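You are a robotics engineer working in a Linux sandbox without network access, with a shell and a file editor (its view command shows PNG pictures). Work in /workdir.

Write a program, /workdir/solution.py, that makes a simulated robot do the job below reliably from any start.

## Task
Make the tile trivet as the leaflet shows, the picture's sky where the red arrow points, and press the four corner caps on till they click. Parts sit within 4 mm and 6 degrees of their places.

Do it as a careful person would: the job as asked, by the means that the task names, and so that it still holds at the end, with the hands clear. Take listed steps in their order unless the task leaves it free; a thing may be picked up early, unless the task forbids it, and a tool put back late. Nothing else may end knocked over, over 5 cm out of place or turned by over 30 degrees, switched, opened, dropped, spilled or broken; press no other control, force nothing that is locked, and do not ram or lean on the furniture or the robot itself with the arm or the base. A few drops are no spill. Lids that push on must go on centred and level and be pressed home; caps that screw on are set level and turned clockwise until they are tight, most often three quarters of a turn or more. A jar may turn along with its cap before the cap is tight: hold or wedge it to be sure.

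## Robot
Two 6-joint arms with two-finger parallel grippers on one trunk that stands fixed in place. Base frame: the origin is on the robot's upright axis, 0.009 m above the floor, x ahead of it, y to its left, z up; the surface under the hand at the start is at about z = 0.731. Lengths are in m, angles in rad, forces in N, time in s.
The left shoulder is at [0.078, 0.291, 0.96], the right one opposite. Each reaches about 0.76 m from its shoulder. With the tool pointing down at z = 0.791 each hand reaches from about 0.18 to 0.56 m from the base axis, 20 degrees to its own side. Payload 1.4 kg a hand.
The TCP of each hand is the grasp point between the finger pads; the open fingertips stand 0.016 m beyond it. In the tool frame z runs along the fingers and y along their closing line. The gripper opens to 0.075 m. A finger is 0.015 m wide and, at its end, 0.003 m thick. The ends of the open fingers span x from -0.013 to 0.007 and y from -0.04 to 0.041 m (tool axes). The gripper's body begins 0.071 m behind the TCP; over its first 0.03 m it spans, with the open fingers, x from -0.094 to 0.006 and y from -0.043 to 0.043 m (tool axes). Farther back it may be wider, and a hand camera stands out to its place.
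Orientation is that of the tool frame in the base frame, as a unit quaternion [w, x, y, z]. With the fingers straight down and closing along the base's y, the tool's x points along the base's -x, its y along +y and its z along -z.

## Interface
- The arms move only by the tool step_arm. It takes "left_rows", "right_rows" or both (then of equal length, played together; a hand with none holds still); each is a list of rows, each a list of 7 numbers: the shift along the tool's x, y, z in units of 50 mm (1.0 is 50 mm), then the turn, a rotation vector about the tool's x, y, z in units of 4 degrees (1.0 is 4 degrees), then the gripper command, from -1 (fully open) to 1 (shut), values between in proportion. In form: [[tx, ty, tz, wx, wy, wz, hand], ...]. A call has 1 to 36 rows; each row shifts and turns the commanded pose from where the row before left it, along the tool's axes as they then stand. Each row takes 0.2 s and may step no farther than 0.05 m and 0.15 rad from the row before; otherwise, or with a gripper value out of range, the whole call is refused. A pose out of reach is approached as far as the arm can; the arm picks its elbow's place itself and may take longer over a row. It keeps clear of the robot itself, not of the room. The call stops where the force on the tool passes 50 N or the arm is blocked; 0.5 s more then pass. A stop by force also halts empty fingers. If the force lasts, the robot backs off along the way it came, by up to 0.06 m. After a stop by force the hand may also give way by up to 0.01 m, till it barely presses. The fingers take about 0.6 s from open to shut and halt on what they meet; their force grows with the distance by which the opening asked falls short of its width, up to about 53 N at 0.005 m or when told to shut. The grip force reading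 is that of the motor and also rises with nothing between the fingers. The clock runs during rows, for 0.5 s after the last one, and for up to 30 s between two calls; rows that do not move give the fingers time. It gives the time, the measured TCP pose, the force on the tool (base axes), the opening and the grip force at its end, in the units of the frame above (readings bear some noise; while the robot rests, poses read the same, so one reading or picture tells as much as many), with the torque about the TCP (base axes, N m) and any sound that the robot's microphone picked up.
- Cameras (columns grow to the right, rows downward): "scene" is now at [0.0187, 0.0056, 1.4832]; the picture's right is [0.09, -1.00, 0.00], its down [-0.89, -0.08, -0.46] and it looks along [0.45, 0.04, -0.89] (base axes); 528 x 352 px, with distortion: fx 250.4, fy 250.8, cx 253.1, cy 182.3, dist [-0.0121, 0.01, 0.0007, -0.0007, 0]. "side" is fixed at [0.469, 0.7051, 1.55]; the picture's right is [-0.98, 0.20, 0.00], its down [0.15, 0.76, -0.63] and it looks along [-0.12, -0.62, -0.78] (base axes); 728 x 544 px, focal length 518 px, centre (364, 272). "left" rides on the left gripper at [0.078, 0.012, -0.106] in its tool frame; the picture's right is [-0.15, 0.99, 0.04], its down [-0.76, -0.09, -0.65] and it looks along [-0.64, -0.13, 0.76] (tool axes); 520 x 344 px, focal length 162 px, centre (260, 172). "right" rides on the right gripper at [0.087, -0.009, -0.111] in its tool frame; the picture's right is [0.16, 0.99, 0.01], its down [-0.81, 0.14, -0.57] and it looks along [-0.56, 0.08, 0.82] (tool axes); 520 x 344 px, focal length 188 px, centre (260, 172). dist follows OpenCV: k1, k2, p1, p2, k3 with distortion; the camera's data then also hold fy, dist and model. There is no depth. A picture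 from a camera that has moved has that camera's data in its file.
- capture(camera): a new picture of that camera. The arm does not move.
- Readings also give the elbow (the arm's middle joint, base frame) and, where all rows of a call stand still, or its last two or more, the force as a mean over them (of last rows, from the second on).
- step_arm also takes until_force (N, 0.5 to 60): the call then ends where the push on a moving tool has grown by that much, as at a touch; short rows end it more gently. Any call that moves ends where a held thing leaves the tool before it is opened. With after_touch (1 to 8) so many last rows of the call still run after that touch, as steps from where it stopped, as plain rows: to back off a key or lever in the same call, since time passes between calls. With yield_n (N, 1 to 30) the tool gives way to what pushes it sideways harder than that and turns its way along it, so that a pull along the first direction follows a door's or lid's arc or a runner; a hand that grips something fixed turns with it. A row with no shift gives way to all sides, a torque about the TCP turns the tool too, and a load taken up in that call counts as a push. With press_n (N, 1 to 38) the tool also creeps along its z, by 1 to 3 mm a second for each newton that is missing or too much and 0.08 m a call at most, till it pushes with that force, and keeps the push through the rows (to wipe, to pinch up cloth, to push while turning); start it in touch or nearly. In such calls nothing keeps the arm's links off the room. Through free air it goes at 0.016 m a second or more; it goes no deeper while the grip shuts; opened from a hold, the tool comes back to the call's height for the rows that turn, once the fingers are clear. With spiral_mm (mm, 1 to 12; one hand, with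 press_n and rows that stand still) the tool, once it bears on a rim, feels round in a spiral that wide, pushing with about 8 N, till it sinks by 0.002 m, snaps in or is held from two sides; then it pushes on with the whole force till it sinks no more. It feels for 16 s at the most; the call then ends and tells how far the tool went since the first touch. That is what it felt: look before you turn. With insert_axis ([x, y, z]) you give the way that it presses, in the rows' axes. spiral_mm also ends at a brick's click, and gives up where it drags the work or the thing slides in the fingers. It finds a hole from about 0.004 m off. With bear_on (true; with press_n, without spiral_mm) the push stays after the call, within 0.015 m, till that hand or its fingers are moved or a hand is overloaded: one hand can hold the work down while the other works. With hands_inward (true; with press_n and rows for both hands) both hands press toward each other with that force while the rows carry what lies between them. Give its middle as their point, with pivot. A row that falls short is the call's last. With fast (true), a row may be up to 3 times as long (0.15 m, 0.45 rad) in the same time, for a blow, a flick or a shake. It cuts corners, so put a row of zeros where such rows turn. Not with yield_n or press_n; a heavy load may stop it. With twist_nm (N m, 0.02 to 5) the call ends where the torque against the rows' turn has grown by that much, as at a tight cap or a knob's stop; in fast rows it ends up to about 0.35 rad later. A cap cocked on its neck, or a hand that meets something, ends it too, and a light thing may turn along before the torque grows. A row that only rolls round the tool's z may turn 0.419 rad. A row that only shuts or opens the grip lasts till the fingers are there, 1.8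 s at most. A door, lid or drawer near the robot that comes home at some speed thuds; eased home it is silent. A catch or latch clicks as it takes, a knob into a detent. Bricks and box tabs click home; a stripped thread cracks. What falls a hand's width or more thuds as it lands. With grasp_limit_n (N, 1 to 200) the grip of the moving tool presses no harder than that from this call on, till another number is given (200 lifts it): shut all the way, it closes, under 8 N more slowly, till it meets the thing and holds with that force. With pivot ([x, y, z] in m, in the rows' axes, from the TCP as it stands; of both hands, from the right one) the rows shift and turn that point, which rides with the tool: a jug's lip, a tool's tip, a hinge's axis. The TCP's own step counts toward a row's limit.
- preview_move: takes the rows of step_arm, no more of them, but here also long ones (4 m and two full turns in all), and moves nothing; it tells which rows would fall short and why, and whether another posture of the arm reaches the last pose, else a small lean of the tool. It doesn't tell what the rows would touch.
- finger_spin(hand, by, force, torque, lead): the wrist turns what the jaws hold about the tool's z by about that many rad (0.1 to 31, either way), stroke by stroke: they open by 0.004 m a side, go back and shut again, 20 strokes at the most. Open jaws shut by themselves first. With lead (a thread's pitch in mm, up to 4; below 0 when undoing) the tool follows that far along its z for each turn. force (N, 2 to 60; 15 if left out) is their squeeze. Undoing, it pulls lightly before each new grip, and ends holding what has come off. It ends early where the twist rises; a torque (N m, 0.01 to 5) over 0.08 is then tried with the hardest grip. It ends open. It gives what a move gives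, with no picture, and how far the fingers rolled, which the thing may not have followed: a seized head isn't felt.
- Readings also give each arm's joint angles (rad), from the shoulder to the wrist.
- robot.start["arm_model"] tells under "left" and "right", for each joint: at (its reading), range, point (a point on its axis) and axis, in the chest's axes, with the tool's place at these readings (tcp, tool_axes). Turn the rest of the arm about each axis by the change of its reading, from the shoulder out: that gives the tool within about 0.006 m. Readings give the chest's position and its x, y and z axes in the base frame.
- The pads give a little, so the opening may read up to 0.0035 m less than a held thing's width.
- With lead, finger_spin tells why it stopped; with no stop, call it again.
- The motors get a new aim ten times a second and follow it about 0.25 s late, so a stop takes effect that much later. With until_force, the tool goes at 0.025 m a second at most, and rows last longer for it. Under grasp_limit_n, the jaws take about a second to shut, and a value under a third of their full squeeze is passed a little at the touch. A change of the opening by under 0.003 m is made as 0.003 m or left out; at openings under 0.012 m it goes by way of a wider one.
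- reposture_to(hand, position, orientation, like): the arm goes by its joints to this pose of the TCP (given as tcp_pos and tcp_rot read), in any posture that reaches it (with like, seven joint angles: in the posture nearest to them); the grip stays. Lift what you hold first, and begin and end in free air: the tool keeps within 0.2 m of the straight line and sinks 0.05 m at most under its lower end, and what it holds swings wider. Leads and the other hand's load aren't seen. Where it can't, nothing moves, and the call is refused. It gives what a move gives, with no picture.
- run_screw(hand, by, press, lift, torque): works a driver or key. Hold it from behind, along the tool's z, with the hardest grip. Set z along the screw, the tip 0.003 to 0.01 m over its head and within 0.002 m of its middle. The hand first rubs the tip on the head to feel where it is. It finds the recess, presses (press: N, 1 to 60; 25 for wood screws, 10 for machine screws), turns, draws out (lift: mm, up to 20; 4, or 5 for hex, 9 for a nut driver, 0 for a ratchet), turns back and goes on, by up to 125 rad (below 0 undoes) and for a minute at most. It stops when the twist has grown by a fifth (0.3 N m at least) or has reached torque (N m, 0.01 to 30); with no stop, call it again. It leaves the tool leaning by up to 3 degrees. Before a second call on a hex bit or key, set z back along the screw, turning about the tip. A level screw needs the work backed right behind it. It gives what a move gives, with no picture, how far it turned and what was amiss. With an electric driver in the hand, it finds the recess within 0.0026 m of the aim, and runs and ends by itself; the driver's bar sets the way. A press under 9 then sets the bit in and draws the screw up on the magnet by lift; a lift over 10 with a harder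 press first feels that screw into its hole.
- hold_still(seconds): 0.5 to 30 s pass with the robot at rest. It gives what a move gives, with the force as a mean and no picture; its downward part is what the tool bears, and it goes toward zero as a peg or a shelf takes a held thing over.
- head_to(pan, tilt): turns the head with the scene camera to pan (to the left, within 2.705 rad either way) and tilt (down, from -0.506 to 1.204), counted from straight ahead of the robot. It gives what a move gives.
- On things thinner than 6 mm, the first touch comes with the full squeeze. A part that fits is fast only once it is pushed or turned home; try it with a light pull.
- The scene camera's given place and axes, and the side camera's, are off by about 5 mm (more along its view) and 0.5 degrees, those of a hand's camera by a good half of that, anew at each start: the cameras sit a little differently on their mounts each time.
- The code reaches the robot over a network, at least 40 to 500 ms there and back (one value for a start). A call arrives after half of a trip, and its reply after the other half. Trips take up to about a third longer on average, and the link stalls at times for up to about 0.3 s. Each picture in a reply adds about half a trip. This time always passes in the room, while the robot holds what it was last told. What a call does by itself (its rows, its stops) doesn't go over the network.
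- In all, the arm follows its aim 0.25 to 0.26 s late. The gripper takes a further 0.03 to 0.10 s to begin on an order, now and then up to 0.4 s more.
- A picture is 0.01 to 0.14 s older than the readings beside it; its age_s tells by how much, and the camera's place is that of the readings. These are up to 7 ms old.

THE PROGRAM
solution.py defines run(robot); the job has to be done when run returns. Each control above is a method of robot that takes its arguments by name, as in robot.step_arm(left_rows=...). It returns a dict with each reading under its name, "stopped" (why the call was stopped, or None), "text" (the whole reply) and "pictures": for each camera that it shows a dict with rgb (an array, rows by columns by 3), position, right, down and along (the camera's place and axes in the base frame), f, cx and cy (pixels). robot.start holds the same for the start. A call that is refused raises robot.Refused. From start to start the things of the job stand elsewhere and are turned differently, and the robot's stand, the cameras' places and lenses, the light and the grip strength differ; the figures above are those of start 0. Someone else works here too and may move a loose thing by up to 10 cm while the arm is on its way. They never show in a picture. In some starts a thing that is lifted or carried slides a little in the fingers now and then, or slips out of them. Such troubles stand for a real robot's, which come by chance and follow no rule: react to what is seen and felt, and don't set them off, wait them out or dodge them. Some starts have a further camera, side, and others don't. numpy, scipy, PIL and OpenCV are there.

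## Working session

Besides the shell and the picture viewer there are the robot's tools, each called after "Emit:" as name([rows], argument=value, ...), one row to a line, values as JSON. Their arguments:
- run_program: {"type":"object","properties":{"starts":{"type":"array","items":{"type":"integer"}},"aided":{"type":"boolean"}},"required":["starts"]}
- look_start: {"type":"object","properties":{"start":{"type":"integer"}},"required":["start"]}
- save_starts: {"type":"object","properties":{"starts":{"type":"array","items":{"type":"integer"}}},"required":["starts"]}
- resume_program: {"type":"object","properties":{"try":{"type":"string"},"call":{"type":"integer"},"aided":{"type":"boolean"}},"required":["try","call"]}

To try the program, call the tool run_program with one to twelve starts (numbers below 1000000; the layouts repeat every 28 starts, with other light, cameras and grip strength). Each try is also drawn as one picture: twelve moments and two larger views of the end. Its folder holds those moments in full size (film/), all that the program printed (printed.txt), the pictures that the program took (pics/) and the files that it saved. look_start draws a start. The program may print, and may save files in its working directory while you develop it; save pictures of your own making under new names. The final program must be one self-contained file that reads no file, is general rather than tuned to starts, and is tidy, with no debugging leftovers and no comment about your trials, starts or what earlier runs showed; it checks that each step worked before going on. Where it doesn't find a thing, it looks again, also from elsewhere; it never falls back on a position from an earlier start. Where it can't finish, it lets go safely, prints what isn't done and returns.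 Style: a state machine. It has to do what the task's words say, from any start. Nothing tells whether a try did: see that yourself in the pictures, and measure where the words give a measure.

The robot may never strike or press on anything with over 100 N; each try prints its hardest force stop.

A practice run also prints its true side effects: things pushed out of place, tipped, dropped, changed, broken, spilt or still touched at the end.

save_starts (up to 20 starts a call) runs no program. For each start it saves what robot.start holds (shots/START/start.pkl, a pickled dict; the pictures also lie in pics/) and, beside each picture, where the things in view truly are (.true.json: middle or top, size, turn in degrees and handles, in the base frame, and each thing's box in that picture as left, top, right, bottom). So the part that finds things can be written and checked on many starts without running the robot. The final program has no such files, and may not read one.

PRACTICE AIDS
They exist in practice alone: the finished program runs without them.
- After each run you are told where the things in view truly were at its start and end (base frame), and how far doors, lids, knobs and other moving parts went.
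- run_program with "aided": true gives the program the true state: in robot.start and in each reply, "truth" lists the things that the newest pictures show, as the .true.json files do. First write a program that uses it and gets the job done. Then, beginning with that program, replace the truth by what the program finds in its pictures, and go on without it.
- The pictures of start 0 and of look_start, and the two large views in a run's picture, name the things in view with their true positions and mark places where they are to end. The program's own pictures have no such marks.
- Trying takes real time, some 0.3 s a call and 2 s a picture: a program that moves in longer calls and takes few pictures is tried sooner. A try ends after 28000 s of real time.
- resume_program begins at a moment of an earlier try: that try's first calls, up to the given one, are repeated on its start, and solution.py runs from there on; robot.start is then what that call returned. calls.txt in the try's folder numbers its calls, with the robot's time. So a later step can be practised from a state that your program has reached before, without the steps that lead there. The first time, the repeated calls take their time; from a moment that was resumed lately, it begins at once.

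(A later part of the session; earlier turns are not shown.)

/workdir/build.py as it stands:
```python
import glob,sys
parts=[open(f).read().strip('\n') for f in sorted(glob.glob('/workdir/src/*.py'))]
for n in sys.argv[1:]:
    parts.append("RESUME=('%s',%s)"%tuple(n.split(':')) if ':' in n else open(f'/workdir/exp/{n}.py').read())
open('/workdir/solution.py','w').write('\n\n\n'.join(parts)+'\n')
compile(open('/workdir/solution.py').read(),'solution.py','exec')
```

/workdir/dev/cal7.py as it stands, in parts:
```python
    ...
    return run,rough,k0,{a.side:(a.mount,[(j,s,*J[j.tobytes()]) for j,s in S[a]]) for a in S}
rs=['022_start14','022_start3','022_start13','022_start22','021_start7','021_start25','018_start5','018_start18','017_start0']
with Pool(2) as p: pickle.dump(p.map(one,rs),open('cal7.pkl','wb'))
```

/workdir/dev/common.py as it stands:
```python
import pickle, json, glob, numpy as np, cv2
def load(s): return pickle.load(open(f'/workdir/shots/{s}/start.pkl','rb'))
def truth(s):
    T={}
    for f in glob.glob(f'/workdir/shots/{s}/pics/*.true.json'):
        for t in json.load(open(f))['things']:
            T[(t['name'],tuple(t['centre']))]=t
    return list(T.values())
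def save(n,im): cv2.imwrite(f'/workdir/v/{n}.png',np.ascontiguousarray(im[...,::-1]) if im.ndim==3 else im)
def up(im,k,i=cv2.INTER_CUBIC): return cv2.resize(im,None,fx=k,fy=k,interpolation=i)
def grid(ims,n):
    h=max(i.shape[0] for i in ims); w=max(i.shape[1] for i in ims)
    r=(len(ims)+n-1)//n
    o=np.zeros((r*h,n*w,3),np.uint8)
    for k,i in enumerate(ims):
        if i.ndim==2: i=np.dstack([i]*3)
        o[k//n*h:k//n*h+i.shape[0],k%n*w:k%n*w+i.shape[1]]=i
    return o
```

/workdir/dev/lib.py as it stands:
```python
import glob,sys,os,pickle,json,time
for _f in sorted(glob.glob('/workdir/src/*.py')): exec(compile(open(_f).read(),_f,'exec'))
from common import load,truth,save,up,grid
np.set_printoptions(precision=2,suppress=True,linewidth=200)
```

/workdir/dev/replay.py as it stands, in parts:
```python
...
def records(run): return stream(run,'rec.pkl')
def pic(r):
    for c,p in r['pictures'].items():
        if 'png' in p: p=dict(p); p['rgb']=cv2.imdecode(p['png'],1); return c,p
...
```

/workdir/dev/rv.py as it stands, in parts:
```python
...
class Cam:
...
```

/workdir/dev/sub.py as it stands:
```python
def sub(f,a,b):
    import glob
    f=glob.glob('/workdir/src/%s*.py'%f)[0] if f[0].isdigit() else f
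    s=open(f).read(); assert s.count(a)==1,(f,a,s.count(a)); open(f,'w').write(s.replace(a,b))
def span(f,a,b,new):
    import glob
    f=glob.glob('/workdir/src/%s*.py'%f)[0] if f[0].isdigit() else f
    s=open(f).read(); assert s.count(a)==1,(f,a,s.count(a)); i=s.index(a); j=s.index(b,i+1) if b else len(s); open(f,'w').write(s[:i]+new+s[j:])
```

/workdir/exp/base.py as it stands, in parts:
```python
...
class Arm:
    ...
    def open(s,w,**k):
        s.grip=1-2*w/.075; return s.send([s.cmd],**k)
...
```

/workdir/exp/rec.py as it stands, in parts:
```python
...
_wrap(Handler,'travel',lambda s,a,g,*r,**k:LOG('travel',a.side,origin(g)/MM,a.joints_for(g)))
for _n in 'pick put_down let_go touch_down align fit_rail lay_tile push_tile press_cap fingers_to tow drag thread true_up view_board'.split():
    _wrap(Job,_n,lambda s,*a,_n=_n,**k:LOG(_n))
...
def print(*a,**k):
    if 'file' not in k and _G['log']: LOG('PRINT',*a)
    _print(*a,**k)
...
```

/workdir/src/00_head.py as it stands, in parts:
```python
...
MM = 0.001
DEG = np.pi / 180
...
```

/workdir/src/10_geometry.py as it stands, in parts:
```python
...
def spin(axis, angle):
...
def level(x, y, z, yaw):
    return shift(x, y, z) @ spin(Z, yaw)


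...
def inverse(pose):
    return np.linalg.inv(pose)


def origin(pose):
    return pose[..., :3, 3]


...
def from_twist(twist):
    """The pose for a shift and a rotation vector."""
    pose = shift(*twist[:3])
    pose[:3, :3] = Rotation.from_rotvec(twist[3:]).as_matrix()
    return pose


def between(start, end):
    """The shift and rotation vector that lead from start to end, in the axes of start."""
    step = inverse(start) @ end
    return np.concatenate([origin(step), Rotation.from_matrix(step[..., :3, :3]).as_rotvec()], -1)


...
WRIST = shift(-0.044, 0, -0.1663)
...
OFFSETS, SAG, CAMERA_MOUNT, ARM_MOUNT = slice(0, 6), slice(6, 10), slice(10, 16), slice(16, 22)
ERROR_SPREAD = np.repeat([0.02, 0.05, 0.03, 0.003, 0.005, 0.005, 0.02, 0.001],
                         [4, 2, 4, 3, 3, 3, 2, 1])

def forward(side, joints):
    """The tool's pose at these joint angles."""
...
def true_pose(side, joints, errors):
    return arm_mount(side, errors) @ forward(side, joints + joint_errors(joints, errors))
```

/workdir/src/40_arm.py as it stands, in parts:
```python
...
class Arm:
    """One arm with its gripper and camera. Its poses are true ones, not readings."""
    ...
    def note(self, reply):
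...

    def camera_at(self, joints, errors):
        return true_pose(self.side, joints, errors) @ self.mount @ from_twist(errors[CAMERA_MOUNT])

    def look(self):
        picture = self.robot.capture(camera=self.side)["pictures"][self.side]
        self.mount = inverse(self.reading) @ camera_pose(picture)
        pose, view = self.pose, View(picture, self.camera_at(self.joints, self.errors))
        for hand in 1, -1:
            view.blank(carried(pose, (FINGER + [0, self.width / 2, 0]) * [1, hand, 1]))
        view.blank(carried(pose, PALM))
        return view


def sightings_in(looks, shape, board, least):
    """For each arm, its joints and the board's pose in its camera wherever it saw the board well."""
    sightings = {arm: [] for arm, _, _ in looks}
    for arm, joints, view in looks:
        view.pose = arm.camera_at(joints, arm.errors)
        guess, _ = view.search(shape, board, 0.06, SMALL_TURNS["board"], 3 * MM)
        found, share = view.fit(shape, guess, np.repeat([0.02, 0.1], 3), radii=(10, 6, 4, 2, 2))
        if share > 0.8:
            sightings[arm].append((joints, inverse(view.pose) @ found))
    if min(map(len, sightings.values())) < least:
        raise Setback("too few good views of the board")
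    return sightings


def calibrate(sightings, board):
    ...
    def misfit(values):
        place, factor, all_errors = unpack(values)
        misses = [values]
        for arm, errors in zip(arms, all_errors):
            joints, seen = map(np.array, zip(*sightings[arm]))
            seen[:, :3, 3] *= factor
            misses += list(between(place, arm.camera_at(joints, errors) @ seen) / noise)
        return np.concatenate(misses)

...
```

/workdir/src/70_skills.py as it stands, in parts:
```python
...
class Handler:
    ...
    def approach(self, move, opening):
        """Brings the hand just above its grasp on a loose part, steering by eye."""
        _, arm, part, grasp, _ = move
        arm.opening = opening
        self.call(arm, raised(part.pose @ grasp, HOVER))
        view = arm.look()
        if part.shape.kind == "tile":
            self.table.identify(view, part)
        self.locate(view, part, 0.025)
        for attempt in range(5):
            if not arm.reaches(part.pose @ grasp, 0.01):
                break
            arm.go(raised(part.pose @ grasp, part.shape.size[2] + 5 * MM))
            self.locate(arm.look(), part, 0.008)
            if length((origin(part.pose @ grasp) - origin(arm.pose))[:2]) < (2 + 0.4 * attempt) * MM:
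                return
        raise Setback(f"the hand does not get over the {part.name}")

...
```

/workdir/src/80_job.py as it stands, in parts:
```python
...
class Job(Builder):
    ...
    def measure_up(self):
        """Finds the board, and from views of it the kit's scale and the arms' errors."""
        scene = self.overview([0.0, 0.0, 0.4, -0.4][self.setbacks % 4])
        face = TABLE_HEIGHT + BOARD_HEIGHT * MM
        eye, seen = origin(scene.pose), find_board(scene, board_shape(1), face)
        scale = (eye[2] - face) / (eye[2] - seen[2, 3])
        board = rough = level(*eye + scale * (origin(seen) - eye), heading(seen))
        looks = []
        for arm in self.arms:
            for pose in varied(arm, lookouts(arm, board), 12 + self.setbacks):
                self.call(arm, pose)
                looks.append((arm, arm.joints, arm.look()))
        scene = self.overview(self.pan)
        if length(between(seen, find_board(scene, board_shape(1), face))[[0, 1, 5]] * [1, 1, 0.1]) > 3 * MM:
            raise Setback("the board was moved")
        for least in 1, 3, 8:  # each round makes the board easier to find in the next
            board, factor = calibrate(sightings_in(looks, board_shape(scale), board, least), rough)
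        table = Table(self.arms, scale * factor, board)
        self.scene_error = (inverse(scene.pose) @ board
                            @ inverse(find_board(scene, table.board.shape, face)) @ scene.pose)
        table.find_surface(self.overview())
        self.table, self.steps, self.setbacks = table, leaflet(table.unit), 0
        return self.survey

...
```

```bash
cd /workdir/dev && cat > cal9.py <<'EOF'
from lib import *
D=pickle.load(open('cal7.pkl','rb'))
def rv(v): 
    M=np.tile(np.eye(4),(len(v),1,1)); M[:,:3,:3]=Rotation.from_rotvec(v).as_matrix(); return M
def about(P,R): Q=R@P; Q[:,:3,3]=P[:,:3,3]; return Q
def m0(side,j,e,x): return true_pose(side,j,e)
def mbase(side,j,e,x): return about(true_pose(side,j,e),rv(x[None]))
def mtool(side,j,e,x): return true_pose(side,j,e)@rv(x[None])
def mswing(side,j,e,x): return about(true_pose(side,j,e),rv(spin(Z,j[:,0])[:,:3,:3]@x))
def msep(side,j,e,x): Q=true_pose(side,j+x,e); Q[:,:3,3]=origin(true_pose(side,j,e)); return Q
def malpha(side,j,e,x): Q=true_pose(side,j,e); f=origin(forward(side,j)); Q[:,:3,3]=f+(1+x[0])*(origin(Q)-f); return Q
def mgain(side,j,e,x): return true_pose(side,j+x*(j-j.mean(0)),e)
models=[(m0,0,1),(mbase,3,.1),(mtool,3,.1),(mswing,3,.1),(msep,6,.1),(malpha,1,1),(mgain,6,.05)]
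noise=np.repeat([.35*MM,.09*DEG],3); ES=ERROR_SPREAD.copy(); ES[[3,8,9]]=.05,.15,.1
for run,B,k,A in D[:int(sys.argv[1])]:
  for side in A:
    m,L=A[side]; j=np.array([l[0] for l in L]); s=np.array([l[1] for l in L]); o=[]
    for f,n,sd in models:
        def res(v):
            e=v[:22]*ES; return np.r_[v,(between(B@level(*v[22:26]*[.005,.005,.005,.01]),f(side,j,e,v[26:]*sd)@m@from_twist(e[CAMERA_MOUNT])@s)/noise).ravel()]
        r=least_squares(res,np.zeros(26+n)); o.append('%s %d'%(f.__name__,2*r.cost))
        if run=='022_start14' and side=='right': print(f.__name__,r.x.round(1))
    print(run,side,*o)
EOF
python cal9.py 9
```

```text
022_start14 left m0 107 mbase 98 mtool 107 mswing 98 msep 97 malpha 103 mgain 85
m0 [-0.1  0.4 -3.1  3.8 -0.  -0.9  0.7 -1.1  2.8 -1.4  0.2 -2.9  0.3 -1.2  0.7  0.5  1.5 -0.4 -1.4  1.1 -0.9 -0.  -0.7 -1.4  1.4 -1.2]
mbase [ 0.2  0.4 -2.8  3.8 -0.2 -0.9  0.8 -1.5  2.8 -1.6  0.2 -2.8  0.3 -1.2  0.8  0.6  1.5 -0.3 -1.6  0.5 -1.6  0.  -0.7 -1.4  1.6 -1.3  0.2  0.2 -0.1]
mtool [-0.1  0.5 -3.2  3.8 -0.  -0.5  0.7 -1.1  2.8 -1.5  0.6 -2.5  0.2  0.6  0.1 -0.1  1.5 -0.4 -1.3  1.1 -0.9 -0.  -0.7 -1.4  1.3 -1.2 -0.  -0.1  0.2]
mswing [ 0.1  0.4 -2.7  3.9 -0.2 -1.1  0.7 -1.8  2.8 -1.5  0.1 -2.8  0.2 -1.2  0.5  0.4  1.5 -0.2 -1.5  0.6 -1.1  0.  -0.6 -1.5  1.5 -1.2  0.2 -0.   0.1]
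msep [ 0.2  4.7 -0.1  4.  -0.4 -3.3 -0.3 -7.9  5.4 -1.8 -1.7 -3.8  1.3 -1.2  0.9  0.8  1.2 -0.4 -0.   0.8 -1.2  0.  -0.7 -1.  -0.  -1.2 -0.1 -4.3 -4.5  8.3  0.2  1.2]
malpha [-0.1  0.5 -3.1  3.8 -0.  -0.9  0.7 -1.1  2.8 -1.4  0.2 -2.9  0.3 -1.2  0.7  0.5  1.5 -0.3 -1.3  1.1 -0.9 -0.  -0.6 -1.4  1.3 -1.3  0. ]
mgain [-0.1  3.7  0.7  2.2 -0.  -0.9 -0.5 -4.4  7.8 -0.5  0.1 -2.3 -0.2 -1.2  1.   0.7  1.2 -0.5  0.4  0.9 -0.6 -0.  -0.8 -1.1 -0.4 -1.2 -0.4 -0.2 -0.3  1.3 -0.2 -0. ]
022_start14 right m0 2945 mbase 2806 mtool 2941 mswing 2840 msep 2421 malpha 2945 mgain 2083
022_start3 left m0 109 mbase 106 mtool 107 mswing 102 msep 105 malpha 105 mgain 93
022_start3 right m0 269 mbase 233 mtool 269 mswing 229 msep 226 malpha 237 mgain 226
022_start13 left m0 106 mbase 95 mtool 106 mswing 98 msep 98 malpha 106 mgain 89
022_start13 right m0 79 mbase 76 mtool 79 mswing 73 msep 74 malpha 75 mgain 67
022_start22 left m0 156 mbase 123 mtool 152 mswing 146 msep 150 malpha 156 mgain 140
022_start22 right m0 125 mbase 123 mtool 124 mswing 125 msep 125 malpha 125 mgain 111
021_start7 left m0 187 mbase 174 mtool 186 mswing 181 msep 184 malpha 183 mgain 167
021_start7 right m0 134 mbase 130 mtool 132 mswing 121 msep 124 malpha 133 mgain 118
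021_start25 left m0 71 mbase 69 mtool 68 mswing 70 msep 67 malpha 70 mgain 61
021_start25 right m0 179 mbase 173 mtool 177 mswing 174 msep 174 malpha 176 mgain 157
018_start5 left m0 98 mbase 93 mtool 96 mswing 96 msep 95 malpha 90 mgain 91
018_start5 right m0 94 mbase 91 mtool 92 mswing 91 msep 87 malpha 86 mgain 78
018_start18 left m0 139 mbase 136 mtool 138 mswing 135 msep 133 malpha 139 mgain 124
018_start18 right m0 98 mbase 96 mtool 98 mswing 96 msep 96 malpha 98 mgain 94
017_start0 left m0 148 mbase 142 mtool 147 mswing 144 msep 144 malpha 137 mgain 129
017_start0 right m0 162 mbase 151 mtool 160 mswing 150 msep 154 malpha 161 mgain 149
```

```bash
cd /workdir/dev && cat > cal10.py <<'EOF'
from rv import *
R=records('022_start14')
class Rb: start=R[0][3]
a=Arm(Rb,'right'); cam=Cam(); m0=None
for n,name,k,r in R[:86]:
    if name=='step_arm' and 'right_rows' in k: a.note(r); last=r
    if name=='capture' and k['camera']=='right':
        c,cam.p=pic(r); a.robot=cam; a.look()
        if m0 is None: m0=a.mount
        tr=r['truth']; b=[t for t in (tr['things'] if isinstance(tr,dict) else tr) if 'board' in t['name']]
        print(n,between(m0,a.mount)*1000,cam.p.get('age_s'),b and (b[0]['centre'],b[0]['yaw']))
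EOF
python cal10.py; python replay.py 022_start14 0,0,520,344,1.2,3 54 63 84 51 69 78
```

```text
46 [ 0.  0.  0.  0. -0. -0.] 0.048 ([0.537, -0.007, 0.759], -77.0)
51 [-0.68 -0.25 -0.81  1.32  1.18 -2.97] 0.021 ([0.537, -0.007, 0.759], -77.0)
54 [-0.   -0.25  0.32  0.44 -2.2  -2.41] 0.034 ([0.537, -0.007, 0.759], -77.0)
57 [-0.1   0.19  0.33  0.31 -1.23 -0.99] 0.046 ([0.537, -0.007, 0.759], -77.0)
60 [-0.33  0.01  0.21  2.22 -0.57 -1.33] 0.045 ([0.537, -0.007, 0.759], -77.0)
63 [ 0.08  0.06  0.22  2.39 -2.89 -1.4 ] 0.048 ([0.537, -0.007, 0.759], -77.0)
66 [ 0.25  0.05 -0.23 -1.89 -1.43 -0.97] 0.048 ([0.537, -0.007, 0.759], -77.0)
69 [-0.41  0.09 -0.22 -0.26  2.22 -1.1 ] 0.043 ([0.537, -0.007, 0.759], -77.0)
72 [-0.12 -0.01 -0.28 -2.53 -0.74 -1.42] 0.046 ([0.537, -0.007, 0.759], -77.0)
75 [-0.56 -0.2  -0.27 -2.21 -1.02 -2.25] 0.027 ([0.537, -0.007, 0.759], -77.0)
78 [-0.35  0.11  0.09 -2.02 -2.13 -3.93] 0.026 ([0.537, -0.007, 0.759], -77.0)
81 [-0.02  0.07 -0.1  -1.03 -2.32 -2.2 ] 0.048 ([0.537, -0.007, 0.759], -77.0)
84 [ 0.42 -0.5  -0.55 -2.13 -2.16 -1.19] 0.019 ([0.537, -0.007, 0.759], -77.0)
```

View /workdir/v/a.png

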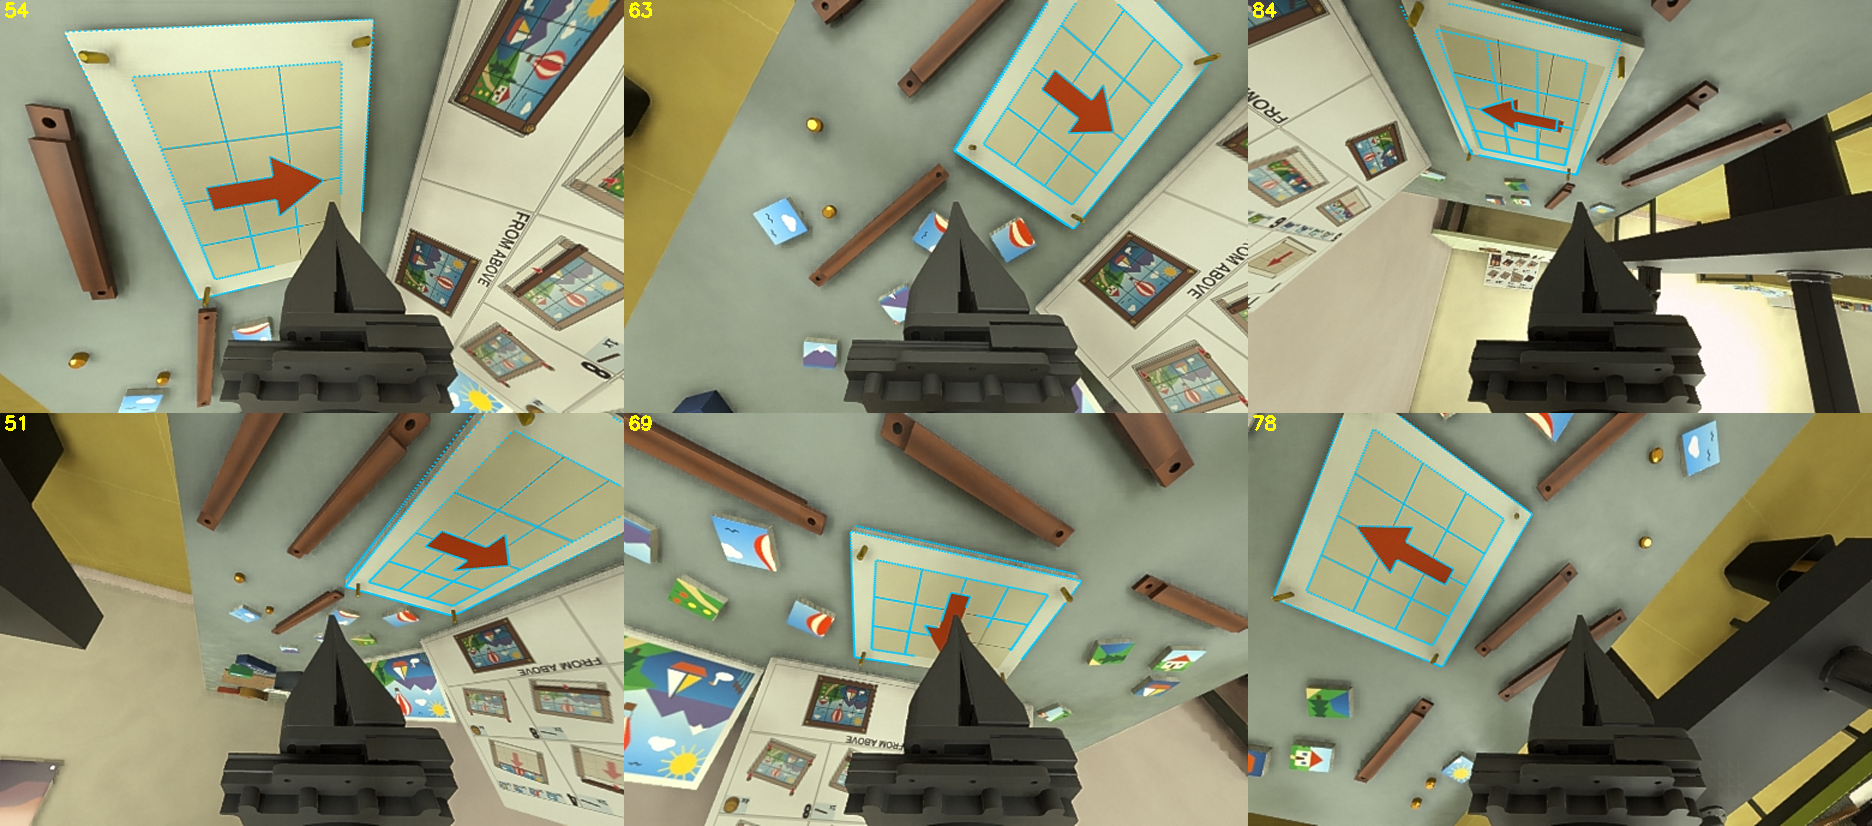

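```bash
cd /workdir/dev && python - <<'EOF'
from rv import *
R=records('022_start14'); print([list(r.keys()) for n,name,k,r in R if name=='capture'][3]); print([r['text'] for n,name,k,r in R if name=='capture'][3][:600])
D=pickle.load(open('cal7.pkl','rb'))
for run,B,k,A in D[:2]:
    m,L=A['right']
    for j,s,jr,rd,F in L:
        T=B@inverse(s)@inverse(m); w=Rotation.from_matrix(T[:3,:3]@rd[:3,:3].T).as_rotvec(); S=spin(Z,-j[0])[:3,:3]
        print(j.round(1),(origin(rd)/MM).round(),'dp',((origin(T)-origin(rd))/MM).round(0),'w',(w*1000).round(),'| wrist',(S@(origin(T@WRIST)-origin(rd@WRIST))/MM).round(),(S@w*1000).round())
EOF
```

```text
['stopped', 'text', 'taken', 'truth', 'pictures']
taken
[ 0.8  0.8  1.1  1.4 -0.5 -1.9] [381.  -9. 887.] dp [  6. -17.   0.] w [-71.  63. -28.] | wrist [  8. -17.  -2.] [ -1.  95. -28.]
[ 0.5  1.1  0.8  0.9 -0.  -1.9] [588.  19. 848.] dp [-17.  -8. -15.] w [-49. 131. -30.] | wrist [ 1.  0. -6.] [ 18. 139. -30.]
[ 0.2  0.3  2.   0.4  0.3 -1.5] [ 444. -117.  897.] dp [ 1. -6. -9.] w [-10. 137. -32.] | wrist [16. -7. -4.] [ 22. 136. -32.]
[ 0.7  0.4  1.8  0.6 -0.5 -1.3] [418. -69. 899.] dp [  0. -14. -11.] w [-46.  92. -22.] | wrist [  8. -14.  -6.] [ 23. 100. -22.]
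[ 0.1  1.   0.8  1.4  0.3 -0.8] [ 506. -176.  885.] dp [-17.   2.   7.] w [-12. 135. -37.] | wrist [0. 2. 1.] [  2. 136. -37.]
[ 0.2  0.6  1.5  0.7  0.2 -0.1] [ 500. -167.  886.] dp [-12.  -5.  -5.] w [ -4. 142. -35.] | wrist [ 8. -6. -5.] [ 24. 140. -35.]
[ 0.6  0.8  1.1  0.9 -0.  -0.1] [463. -28. 863.] dp [-11. -19.  -2.] w [-53. 121. -33.] | wrist [  3. -14.  -3.] [ 24. 130. -33.]
[ 0.9  0.5  1.7  0.4 -0.3  0.3] [386.  32. 872.] dp [  3. -31. -11.] w [-75.  95. -26.] | wrist [ -3. -25.  -6.] [ 32. 117. -26.]
[0.5 0.8 1.3 0.4 0.4 1.1] [570. -26. 847.] dp [-10. -20. -18.] w [-41. 152. -23.] | wrist [  6. -16.  -8.] [ 30. 155. -23.]
[ 0.8  0.6  1.3  1.3 -0.2  1.6] [399. -68. 924.] dp [  8. -27.   3.] w [-75.  79. -38.] | wrist [  6. -26.   1.] [  5. 109. -38.]
[ 0.5  0.4  2.   0.4 -0.2  1.8] [ 444. -148.  842.] dp [  1. -22.  -9.] w [-43. 117. -32.] | wrist [ 10. -21.  -2.] [ 24. 122. -32.]
[0.3 0.8 1.1 1.1 0.7 1.8] [ 519. -108.  906.] dp [-14. -14.  -8.] w [-36. 159. -23.] | wrist [  7. -10.  -5.] [  6. 163. -23.]
[ 0.9  0.9  0.8  1.2 -0.5 -1.7] [440.  68. 895.] dp [  2. -13.  -9.] w [-66.  51.  23.] | wrist [  4. -10.  -7.] [-5. 84. 23.]
[ 0.4  0.3  2.   0.4  0.2 -1.7] [429. -56. 895.] dp [  1.  -8. -10.] w [-39.  56.  20.] | wrist [ 8. -7. -4.] [-14.  67.  20.]
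[ 0.8  0.4  1.7  0.8 -0.4 -1.6] [369. -27. 876.] dp [  1. -14.  -7.] w [-57.  52.  19.] | wrist [  4. -10.  -5.] [-5. 77. 19.]
[ 0.2  0.9  0.9  1.3  0.3 -1. ] [ 492. -116.  885.] dp [-4. -5. -3.] w [-17.  55.  25.] | wrist [ 6. -3. -4.] [-4. 58. 25.]
[ 0.6  0.6  1.3  0.7  0.1 -0.1] [471.  18. 924.] dp [  4. -10. -11.] w [-61.  44.  20.] | wrist [10. -7. -7.] [-24.  72.  20.]
[0.8 1.1 0.7 1.2 0.3 0. ] [384.  83. 854.] dp [  5. -15.  -6.] w [-57.  32.  17.] | wrist [  4. -10.  -6.] [-18.  63.  17.]
[ 1.   1.1  0.7  1.3 -0.3  0.1] [362.  62. 849.] dp [ 10. -15.  -2.] w [-70.  37.  21.] | wrist [  4. -14.  -6.] [-6. 79. 21.]
[ 1.   0.7  1.4  0.6 -0.4  0.2] [373.  93. 871.] dp [ 11. -14.  -9.] w [-80.  23.  17.] | wrist [  5. -14.  -8.] [-22.  81.  17.]
[0.5 0.5 1.5 0.8 0.4 1.5] [456. -81. 879.] dp [ 4. -7. -5.] w [-36.  44.  17.] | wrist [10. -6. -3.] [-12.  55.  17.]
[ 0.7  0.5  1.9  0.5 -0.2  1.6] [430. -86. 841.] dp [ 6. -6. -7.] w [-50.  44.  26.] | wrist [ 8. -8. -5.] [-9. 66. 26.]
[ 0.8  0.6  1.4  1.2 -0.3  1.7] [415. -68. 911.] dp [ 7. -6. -4.] w [-47.  45.  22.] | wrist [  8. -10.  -4.] [-1. 65. 22.]
[0.5 1.1 0.7 1.1 0.4 1.8] [556.   8. 868.] dp [-0. -8. -9.] w [-38.  47.  13.] | wrist [ 6. -6. -5.] [-11.  59.  13.]
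```

```bash
cd /workdir && python - <<'EOF'
import sys; sys.path.insert(0,'/workdir/dev')
from sub import *
sub('40','''    def camera_at(self, joints, errors):
        return true_pose(self.side, joints, errors) @ self.mount @ from_twist(errors[CAMERA_MOUNT])
''','''    def camera_at(self, joints, mount, errors):
        return true_pose(self.side, joints, errors) @ mount @ from_twist(errors[CAMERA_MOUNT])
''')
sub('40','self.camera_at(self.joints, self.errors)','self.camera_at(self.joints, self.mount, self.errors)')
sub('40','''    """For each arm, its joints and the board's pose in its camera wherever it saw the board well."""
    sightings = {arm: [] for arm, _, _ in looks}
    for arm, joints, view in looks:
        view.pose = arm.camera_at(joints, arm.errors)
''','''    """For each arm's good looks at the board: joints, camera mount and the board in that camera."""
    sightings = {arm: [] for arm, *_ in looks}
    for arm, joints, mount, view in looks:
        view.pose = arm.camera_at(joints, mount, arm.errors)
''')
sub('40','append((joints, inverse','append((joints, mount, inverse')
sub('40','joints, seen = map','joints, mounts, seen = map')
sub('40','arm.camera_at(joints, errors)','arm.camera_at(joints, mounts, errors)')
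sub('80','looks.append((arm, arm.joints, arm.look()))','view = arm.look()\n                looks.append((arm, arm.joints, arm.mount, view))')
sub('10','''ERROR_SPREAD = np.repeat([0.02, 0.05, 0.03, 0.003, 0.005, 0.005, 0.02, 0.001],
                         [4, 2, 4, 3, 3, 3, 2, 1])''','''ERROR_SPREAD = np.repeat([0.02, 0.05, 0.03, 0.1, 0.003, 0.005, 0.005, 0.02, 0.001],
                         [3, 3, 2, 2, 3, 3, 3, 2, 1])''')
sub('/workdir/exp/rec.py',"thread true_up","thread peck true_up")
EOF
python build.py rec
```

```text
(no output)
```

Emit:
run_program(starts=[14,3,22,13], aided=true)

```text
start 14: the program ran to its end; ended at 1588 s after 1288 calls; force stops 0; side effects: none; picture: runs/023_start14/film.png
truly, at the start (base frame, m): trivet board middle [0.537, -0.007, 0.759], turned -77.0 degrees; short rail middle [0.393, 0.236, 0.748], turned -86.0 degrees; long rail middle [0.307, -0.034, 0.748], turned -100.0 degrees; short rail middle [0.394, -0.046, 0.748], turned 87.0 degrees; long rail middle [0.472, -0.271, 0.748], turned 86.0 degrees; sun tile middle [0.279, 0.223, 0.746], turned -5.0 degrees; cloud tile middle [0.533, -0.226, 0.746], turned 100.0 degrees; balloon tile middle [0.61, -0.162, 0.746], turned -102.0 degrees; birds tile middle [0.386, -0.344, 0.746], turned -21.0 degrees; peak tile middle [0.543, -0.475, 0.746], turned 35.0 degrees; ridge tile middle [0.571, -0.333, 0.746], turned -105.0 degrees; basket tile middle [0.662, 0.285, 0.746], turned 166.0 degrees; house tile middle [0.461, 0.313, 0.746], turned 115.0 degrees; swan tile middle [0.758, 0.354, 0.746], turned 159.0 degrees; boat tile middle [0.519, 0.358, 0.746], turned -71.0 degrees; fir tile middle [0.492, 0.218, 0.746], turned 33.0 degrees
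truly, at the end (base frame, m): trivet board middle [0.438, -0.114, 0.759], turned -74.0 degrees; short rail middle [0.467, -0.211, 0.761], turned 16.0 degrees; long rail middle [0.307, -0.069, 0.748], turned -74.0 degrees; short rail middle [0.409, -0.018, 0.761], turned -164.0 degrees; long rail middle [0.414, -0.373, 0.748], turned 40.0 degrees; sun tile middle [0.279, 0.223, 0.746], turned -5.0 degrees; cloud tile middle [0.542, -0.267, 0.746], turned -89.0 degrees; balloon tile middle [0.61, -0.162, 0.746], turned -102.0 degrees; birds tile middle [0.385, -0.342, 0.746], turned -21.0 degrees; peak tile middle [0.543, -0.475, 0.746], turned 35.0 degrees; ridge tile middle [0.571, -0.333, 0.746], turned -105.0 degrees; basket tile middle [0.662, 0.285, 0.746], turned 166.0 degrees; house tile middle [0.461, 0.313, 0.746], turned 115.0 degrees; swan tile middle [0.758, 0.354, 0.746], turned 159.0 degrees; boat tile middle [0.519, 0.358, 0.746], turned -71.0 degrees; fir tile middle [0.492, 0.218, 0.746], turned 33.0 degrees
Setback: something is in the hand's way
Setback: the rail does not go all the way down
Setback: the rail does not go all the way down
Setback: something is in the hand's way
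Setback: the rail does not go all the way down
Setback: the rail does not go all the way down
Setback: the rail does not go all the way down
Setback: the rail does not go all the way down
Setback: the rail does not go all the way down
Setback: the rail does not go all the way down
Setback: the rail does not go all the way down
Setback: the rail does not go all the way down
Not done: short rail, long rail, tile 1 of row 1, tile 2 of row 1, tile 3 of row 1, tile 4 of row 1, tile 1 of row 2, tile 2 of row 2, tile 3 of row 2, tile 4 of row 2, tile 1 of row 3, tile 2 of row 3, tile 3 of row 3, tile 4 of row 3, long rail, cap, cap, cap, cap

start 3: the program ran to its end; ended at 1935 s after 1305 calls; force stops 1, the hardest at 113 N; side effects: none; picture: runs/023_start3/film.png
truly, at the start (base frame, m): trivet board middle [0.524, 0.058, 0.748], turned -51.0 degrees; short rail middle [0.361, -0.172, 0.738], turned 125.0 degrees; long rail middle [0.281, 0.202, 0.738], turned 123.0 degrees; short rail middle [0.617, -0.265, 0.738], turned -45.0 degrees; long rail middle [0.357, -0.074, 0.738], turned -52.0 degrees; sun tile middle [0.226, 0.138, 0.736], turned -135.0 degrees; cloud tile middle [0.546, -0.354, 0.736], turned 158.0 degrees; balloon tile middle [0.738, -0.308, 0.736], turned 141.0 degrees; birds tile middle [0.628, -0.407, 0.736], turned -78.0 degrees; peak tile middle [0.369, 0.208, 0.736], turned -154.0 degrees; ridge tile middle [0.651, -0.217, 0.736], turned 91.0 degrees; basket tile middle [0.326, 0.372, 0.736], turned -104.0 degrees; house tile middle [0.405, 0.416, 0.736], turned -3.0 degrees; swan tile middle [0.488, 0.343, 0.736], turned 74.0 degrees; boat tile middle [0.775, -0.205, 0.736], turned -67.0 degrees; fir tile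 middle [0.315, 0.295, 0.736], turned -115.0 degrees
truly, at the end (base frame, m): trivet board middle [0.365, 0.072, 0.748], turned -91.0 degrees; short rail middle [0.367, 0.175, 0.751], turned 179.0 degrees; long rail middle [0.314, -0.06, 0.759], turned 116.0 degrees; short rail middle [0.363, -0.03, 0.751], turned -1.0 degrees; long rail middle [0.5, 0.069, 0.74], turned 95.0 degrees; sun tile middle [0.413, 0.142, 0.749], turned -91.0 degrees; cloud tile middle [0.412, 0.096, 0.749], turned -91.0 degrees; balloon tile middle [0.411, 0.05, 0.749], turned -91.0 degrees; birds tile middle [0.41, 0.001, 0.749], turned -91.0 degrees; peak tile middle [0.367, 0.142, 0.749], turned -91.0 degrees; ridge tile middle [0.366, 0.097, 0.749], turned -91.0 degrees; basket tile middle [0.366, 0.051, 0.749], turned -91.0 degrees; house tile middle [0.365, 0.002, 0.749], turned -91.0 degrees; swan tile middle [0.322, 0.143, 0.749], turned -91.0 degrees; boat tile middle [0.321, 0.098, 0.749], turned -91.0 degrees; fir tile middle [0.32, 0.052, 0.749], turned -91.0 degrees
Setback: the hand does not get over the short rail
Setback: the tile 2 of row 1 is not where it was seen
Setback: the board is not where it was
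Setback: stopped in row 1 (left hand): the force on the tool passed its limit at 113 N (the readings are from after the stop); the commanded pose is now the measured one
Setback: the long rail is not where it was seen
Setback: the long rail is not where it was seen
Setback: the fingers missed the long rail
Setback: the fingers missed the long rail
Setback: the fingers missed the long rail
Setback: the fingers missed the long rail
Setback: the fingers missed the long rail
Setback: the fingers missed the long rail
Setback: the fingers missed the long rail
Setback: the fingers missed the long rail
Not done: long rail, cap, cap, cap, cap

start 22: the program ran to its end; ended at 1861 s after 1270 calls; force stops 0; side effects: none; picture: runs/023_start22/film.png
truly, at the start (base frame, m): trivet board middle [0.469, 0.119, 0.752], turned -83.0 degrees; short rail middle [0.617, 0.227, 0.741], turned 79.0 degrees; long rail middle [0.356, -0.198, 0.741], turned 89.0 degrees; short rail middle [0.271, 0.163, 0.741], turned 92.0 degrees; long rail middle [0.336, 0.092, 0.741], turned -81.0 degrees; sun tile middle [0.284, 0.325, 0.739], turned 37.0 degrees; cloud tile middle [0.536, 0.428, 0.739], turned -164.0 degrees; balloon tile middle [0.402, 0.393, 0.739], turned 81.0 degrees; birds tile middle [0.579, -0.283, 0.739], turned -48.0 degrees; peak tile middle [0.302, 0.407, 0.739], turned -96.0 degrees; ridge tile middle [0.451, -0.067, 0.739], turned -80.0 degrees; basket tile middle [0.59, -0.071, 0.739], turned 36.0 degrees; house tile middle [0.428, -0.198, 0.739], turned 99.0 degrees; swan tile middle [0.262, -0.069, 0.739], turned 84.0 degrees; boat tile middle [0.385, -0.351, 0.739], turned 18.0 degrees; fir tile middle [0.444, 0.31, 0.739],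 turned -47.0 degrees
truly, at the end (base frame, m): trivet board middle [0.457, 0.145, 0.752], turned -88.0 degrees; short rail middle [0.461, 0.039, 0.755], turned -178.0 degrees; long rail middle [0.375, 0.143, 0.755], turned 91.0 degrees; short rail middle [0.455, 0.252, 0.755], turned -178.0 degrees; long rail middle [0.54, 0.147, 0.755], turned -88.0 degrees; sun tile middle [0.505, 0.22, 0.753], turned -88.0 degrees; cloud tile middle [0.506, 0.172, 0.753], turned -88.0 degrees; balloon tile middle [0.507, 0.125, 0.753], turned -88.0 degrees; birds tile middle [0.508, 0.075, 0.753], turned -88.0 degrees; peak tile middle [0.457, 0.218, 0.753], turned -88.0 degrees; ridge tile middle [0.458, 0.171, 0.753], turned -88.0 degrees; basket tile middle [0.46, 0.123, 0.753], turned -88.0 degrees; house tile middle [0.461, 0.073, 0.753], turned -88.0 degrees; swan tile middle [0.41, 0.217, 0.753], turned -88.0 degrees; boat tile middle [0.411, 0.17, 0.753], turned -88.0 degrees; fir tile middle [0.412, 0.122, 0.753], turned -88.0 degrees
Setback: the hand does not get over the short rail
Setback: the hand does not get over the short rail
Setback: the tile 4 of row 1 is not where it was seen
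Setback: stopped in row 4 (left hand): the held thing left the tool; the commanded pose is now the measured one

start 13: the program ran to its end; ended at 1280 s after 932 calls; force stops 0; side effects: none; picture: runs/023_start13/film.png
truly, at the start (base frame, m): trivet board middle [0.517, -0.186, 0.765], turned -103.0 degrees; short rail middle [0.427, 0.1, 0.754], turned -89.0 degrees; long rail middle [0.336, -0.096, 0.754], turned -97.0 degrees; short rail middle [0.287, -0.446, 0.754], turned 54.0 degrees; long rail middle [0.384, -0.158, 0.754], turned -95.0 degrees; sun tile middle [0.655, 0.169, 0.752], turned 55.0 degrees; cloud tile middle [0.486, -0.613, 0.752], turned -130.0 degrees; balloon tile middle [0.407, -0.377, 0.752], turned 156.0 degrees; birds tile middle [0.65, 0.059, 0.752], turned 60.0 degrees; peak tile middle [0.558, 0.024, 0.752], turned -58.0 degrees; ridge tile middle [0.762, 0.052, 0.752], turned -112.0 degrees; basket tile middle [0.539, -0.494, 0.752], turned 60.0 degrees; house tile middle [0.411, -0.502, 0.752], turned -143.0 degrees; swan tile middle [0.455, 0.238, 0.752], turned 67.0 degrees; boat tile middle [0.778, 0.164, 0.752], turned -68.0 degrees; fir tile middle [0.559, -0.398, 0.752], turned 22.0 degrees
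truly, at the end (base frame, m): trivet board middle [0.472, -0.191, 0.765], turned -79.0 degrees; short rail middle [0.492, -0.294, 0.768], turned -169.0 degrees; long rail middle [0.553, -0.176, 0.768], turned 101.0 degrees; short rail middle [0.453, -0.087, 0.768], turned 11.0 degrees; long rail middle [0.309, -0.508, 0.754], turned -120.0 degrees; sun tile middle [0.506, -0.111, 0.766], turned -79.0 degrees; cloud tile middle [0.515, -0.157, 0.766], turned -79.0 degrees; balloon tile middle [0.524, -0.203, 0.766], turned -79.0 degrees; birds tile middle [0.534, -0.253, 0.766], turned -79.0 degrees; peak tile middle [0.46, -0.12, 0.766], turned -79.0 degrees; ridge tile middle [0.469, -0.166, 0.766], turned -79.0 degrees; basket tile middle [0.478, -0.212, 0.766], turned -79.0 degrees; house tile middle [0.487, -0.261, 0.766], turned -79.0 degrees; swan tile middle [0.455, 0.238, 0.752], turned 67.0 degrees; boat tile middle [0.778, 0.164, 0.752], turned -68.0 degrees; fir tile middle [0.559, -0.398, 0.752], turned 22.0 degrees
Setback: stopped in row 3 (right hand): the held thing left the tool; the commanded pose is now the measured one
Setback: stopped in row 11 (right hand): the held thing left the tool; the commanded pose is now the measured one
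Setback: the tile 4 of row 2 is not where it was seen
Setback: the fingers missed the tile 4 of row 2
Setback: the fingers missed the tile 4 of row 2
Setback: the fingers missed the tile 4 of row 2
Setback: the fingers missed the tile 4 of row 2
Setback: the fingers missed the tile 4 of row 2
Setback: the fingers missed the tile 4 of row 2
Setback: the fingers missed the tile 4 of row 2
Setback: the fingers missed the tile 4 of row 2
Setback: the fingers missed the tile 4 of row 2
Setback: the fingers missed the tile 4 of row 2
Not done: tile 4 of row 2, tile 1 of row 3, tile 2 of row 3, tile 3 of row 3, tile 4 of row 3, long rail, cap, cap, cap, cap
```

```bash
cd /workdir && ./lg 023_start3 0 9999 'PRINT Set|!!|STATE +move.*rail' | head -30; n=$(./lg 023_start3 0 9999 '!! stopped' | head -1 | cut -d' ' -f1); ./lg 023_start3 $((n-45)) $((n+3)) | grep -v offset | cut -c1-150
```

```text
89 STATE move_over short rail t=121 real=158
89 STATE move 5.05 left long rail [271.6 199.5] -57 -> [520 460] -15 tilt -10.0
111 STATE move_over short rail t=193 real=200
131 STATE move_board short rail t=226 real=233
147 STATE move 2.87 left short rail [347.8 -168.4] -54 -> [354.9 211.2] 28 tilt -15.0
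190 STATE move 2.07 right short rail [603.9 -263.9] -45 -> [450.5 30.7] 28 tilt -15.0
195 PRINT Setback: the hand does not get over the short rail
200 STATE move_over short rail t=325 real=334
200 STATE move 5.57 right short rail [621.2 -265.1] -45 -> [560 -260] -30 tilt -20.0
225 STATE move 0.53 right short rail [561.6 -262] -30 -> [450.5 30.8] 28 tilt -10.0
282 STATE move 0.2 left long rail [346 -74] -51 -> [471.9 157.4] -62 tilt -0.0
414 PRINT Setback: the tile 2 of row 1 is not where it was seen
1080 STATE move 0.2 left long rail [520 461.8] -15 -> [331 84.2] -63 tilt -0.0
1095 PRINT Setback: the board is not where it was
1114 STATE move_over long rail t=1652 real=1590
1114 STATE move 4.35 left long rail [430.5 67.7] -91 -> [500 80] 90 tilt -0.0
1136 !! stopped in row 1 (left hand): the force on the tool passed its limit at 113 N (the readings are from after the stop); the commanded pose is now the measured one []
1136 PRINT Setback: stopped in row 1 (left hand): the force on the tool passed its limit at 113 N (the readings are from after the stop); the commanded pose is now the measured one
1157 STATE move 0.2 left long rail [500.1 76.5] 90 -> [277 74] 88 tilt -0.0
1160 PRINT Setback: the long rail is not where it was seen
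1165 STATE move_over long rail t=1737 real=1667
1165 STATE move 4.36 left long rail [331 171.9] 0 -> [360 240] 0 tilt -0.0
1172 PRINT Setback: the long rail is not where it was seen
1177 STATE move_over long rail t=1757 real=1684
1177 STATE move 4.36 left long rail [331 171.9] 0 -> [360 240] 0 tilt -0.0
1192 PRINT Setback: the fingers missed the long rail
1197 STATE move_over long rail t=1786 real=1704
1197 STATE move 4.35 left long rail [339.3 177.8] -1 -> [360 240] 0 tilt -0.0
1206 PRINT Setback: the fingers missed the long rail
1211 STATE move_over long rail t=1805 real=1719
1091 go [0 0 20] left [1.5 1.2 3.1] [0 0 0]
1092 fit rail [0 0 -0.1 0 -0.2 -0.1] 0.95
1092 travel left [315.5 114.3 800.9] [-0.7 0.5 1.9 0.7 0 -0.4]
1094 go [1.7 -1 0.1] left [-0.6 1.5 -0.3] [0 0.1 -0.7]
1094 fit_rail
1094 thread
1094 align
1095 fit rail [0 1.1 0.2 0 0.7 0.6] 0.78
1095 fit board [-0.1 0.4 -0.4 0 0 0.4] 0.15
1095 search board [28 -30 -8] 0.23
1095 fit board [0.7 1 -1.7 -0.1 0 -0.6] 0.14
1095 PRINT Setback: the board is not where it was
1095 STATE recover long rail t=1620 real=1549
1096 go [0 0 30] left [-0.1 -0.4 1] [-0.1 0.1 0]
1096 put_down
1096 travel left [296 -17 795.9] [-0.9 0.8 1.4 0.9 0 0.1]
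1098 go [-1.1 -2 -0.4] left [-1.1 0.2 0.3] [0.3 0.1 -0.2]
1099 go [-1.1 0.2 -40.7] left [-1 1.5 -22] [0.1 0.1 -0.2]
1099 touch_down
1100 nudge [0 0 -28.1] -> [-0.3 0 -1.5] [0.1 0 0] [0.3 1.3 21.2]
1101 nudge [0 0 -2] -> [-0.2 -0.2 0] [0 0 0] [0.2 1.9 21.9]
1101 let_go
1102 grip 24.0 24.1 [-0.3 0.2 2.4]
1103 go [0 0 25] left [-0.9 1 28.8] [0 0.2 0]
1104 go [-0.9 1 28.8] left [-0.6 0.9 21.1] [-0.1 0.4 -0.1]
1105 go [-0.6 0.9 21.1] left [2.8 -3.3 2.4] [0.1 -0.5 0.3]
1105 STATE survey long rail t=1637 real=1573
1105 travel left [200 560 976] [1.1 0.3 1.5 1.3 0 0]
1107 go [-1.5 -0.3 -1.2] left [0.1 -0.5 -1.5] [-0.4 0.2 0.1]
1108 fit board [2 -0.8 0 0 0 -0.6] 0.66
1108 FOUND 1 0.68 long rail 430,67,26 -91 0.76; cap 254,85,0 0 0.80; cap none
1108 STATE look_around long rail t=1642 real=1583
1114 FOUND 3 0.68 cap 726,-74,0 0 0.50
1114 STATE plan long rail t=1652 real=1589
1114 STATE move_over long rail t=1652 real=1590
1114 STATE move 4.35 left long rail [430.5 67.7] -91 -> [500 80] 90 tilt -0.0
1114 pick
1114 travel left [430.5 67.7 822.4] [-0.6 0.9 1.2 1 0 -1]
1116 go [1.7 2.2 2] left [1.6 -1 2] [-0.4 -0.2 0]
1117 search rail [-16.5 9 -1] 0.55
1117 fit rail [-1.6 0.2 0.4 0 0 0.2] 0.73
1118 go [9.1 15.5 -24.2] left [-4.6 0.4 -5.4] [0.2 0 0.2]
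1119 search rail [-3 3 0] 0.53
1119 fit rail [3.1 -0.6 -2.2 -0.1 0 -0.4] 0.63
1120 go [-4.1 1.7 -7.6] left [0.7 -1 2.1] [0.1 0.1 0]
1121 search rail [0 1.5 0] 0.55
1121 fit rail [3.8 0.1 -1.8 0 0 0] 0.56
1122 go [0.1 -4.8 0.3] left [1.2 1 -0.2] [0.1 0 0]
1123 search rail [-1.5 1.5 0] 0.56
1123 fit rail [3.3 0.2 -2.7 0 0 0.2] 0.69
1124 go [0.8 -2.3 -21.3] left [0.1 1.2 -5] [0.1 0.1 -0.2]
1125 go [0.1 1.2 -5] left [1.4 0.7 -0.9] [-0.3 0 -0.4]
1126 go [1.4 0.7 -0.9] left [1.8 0.6 0.7] [-0.3 0 0.1]
1127 go [1.8 0.6 0.7] left [1.4 0.9 0.2] [-0.2 0.3 0]
1128 grip 0.0 18.0 [2 0.5 0.1]
1129 go [0 0 20] left [0.3 -0.6 9.1] [-0.3 0.2 0.1]
1130 fit rail [0 0.5 -1.2 -0.1 -1.3 0.3] 0.68
1130 put_down
1130 travel left [500.6 88.8 796.6] [-0.4 0.9 1.2 1 0 1.9]
1132 go [-2.6 -2 -3.5] left [-0.1 -1.3 -1.3] [0 0 0.3]
1133 go [-0.1 -1.3 -42.3] left [0 10.4 -21.7] [-0.7 -1.1 -0.5]
1133 touch_down
1134 nudge [0 0 -27.9] -> [2.3 -6.8 -5] [0.2 2.2 0] [-4.2 0.7 12.1]
1135 nudge [0 0 -2] -> [-0.1 -0.4 -0.2] [0 0.2 0] [-4.9 0.2 12.9]
1135 let_go
1136 !! stopped in row 1 (left hand): the force on the tool passed its limit at 113 N (the readings are from after the stop); the commanded pose is no
1136 PRINT Setback: stopped in row 1 (left hand): the force on the tool passed its limit at 113 N (the readings are from after the stop); the commande
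1136 STATE recover long rail t=1686 real=1628
1137 go [0 0 30] left [0.4 -1.3 4.7] [-0.1 0.4 0.1]
1137 put_down
1137 travel left [500.6 88.8 796.6] [-0.4 0.9 1.2 1 0 1.9]
1139 go [-1.6 -2 -0.8] left [-1.5 -1.8 -1.5] [0.1 0.1 0.2]
```

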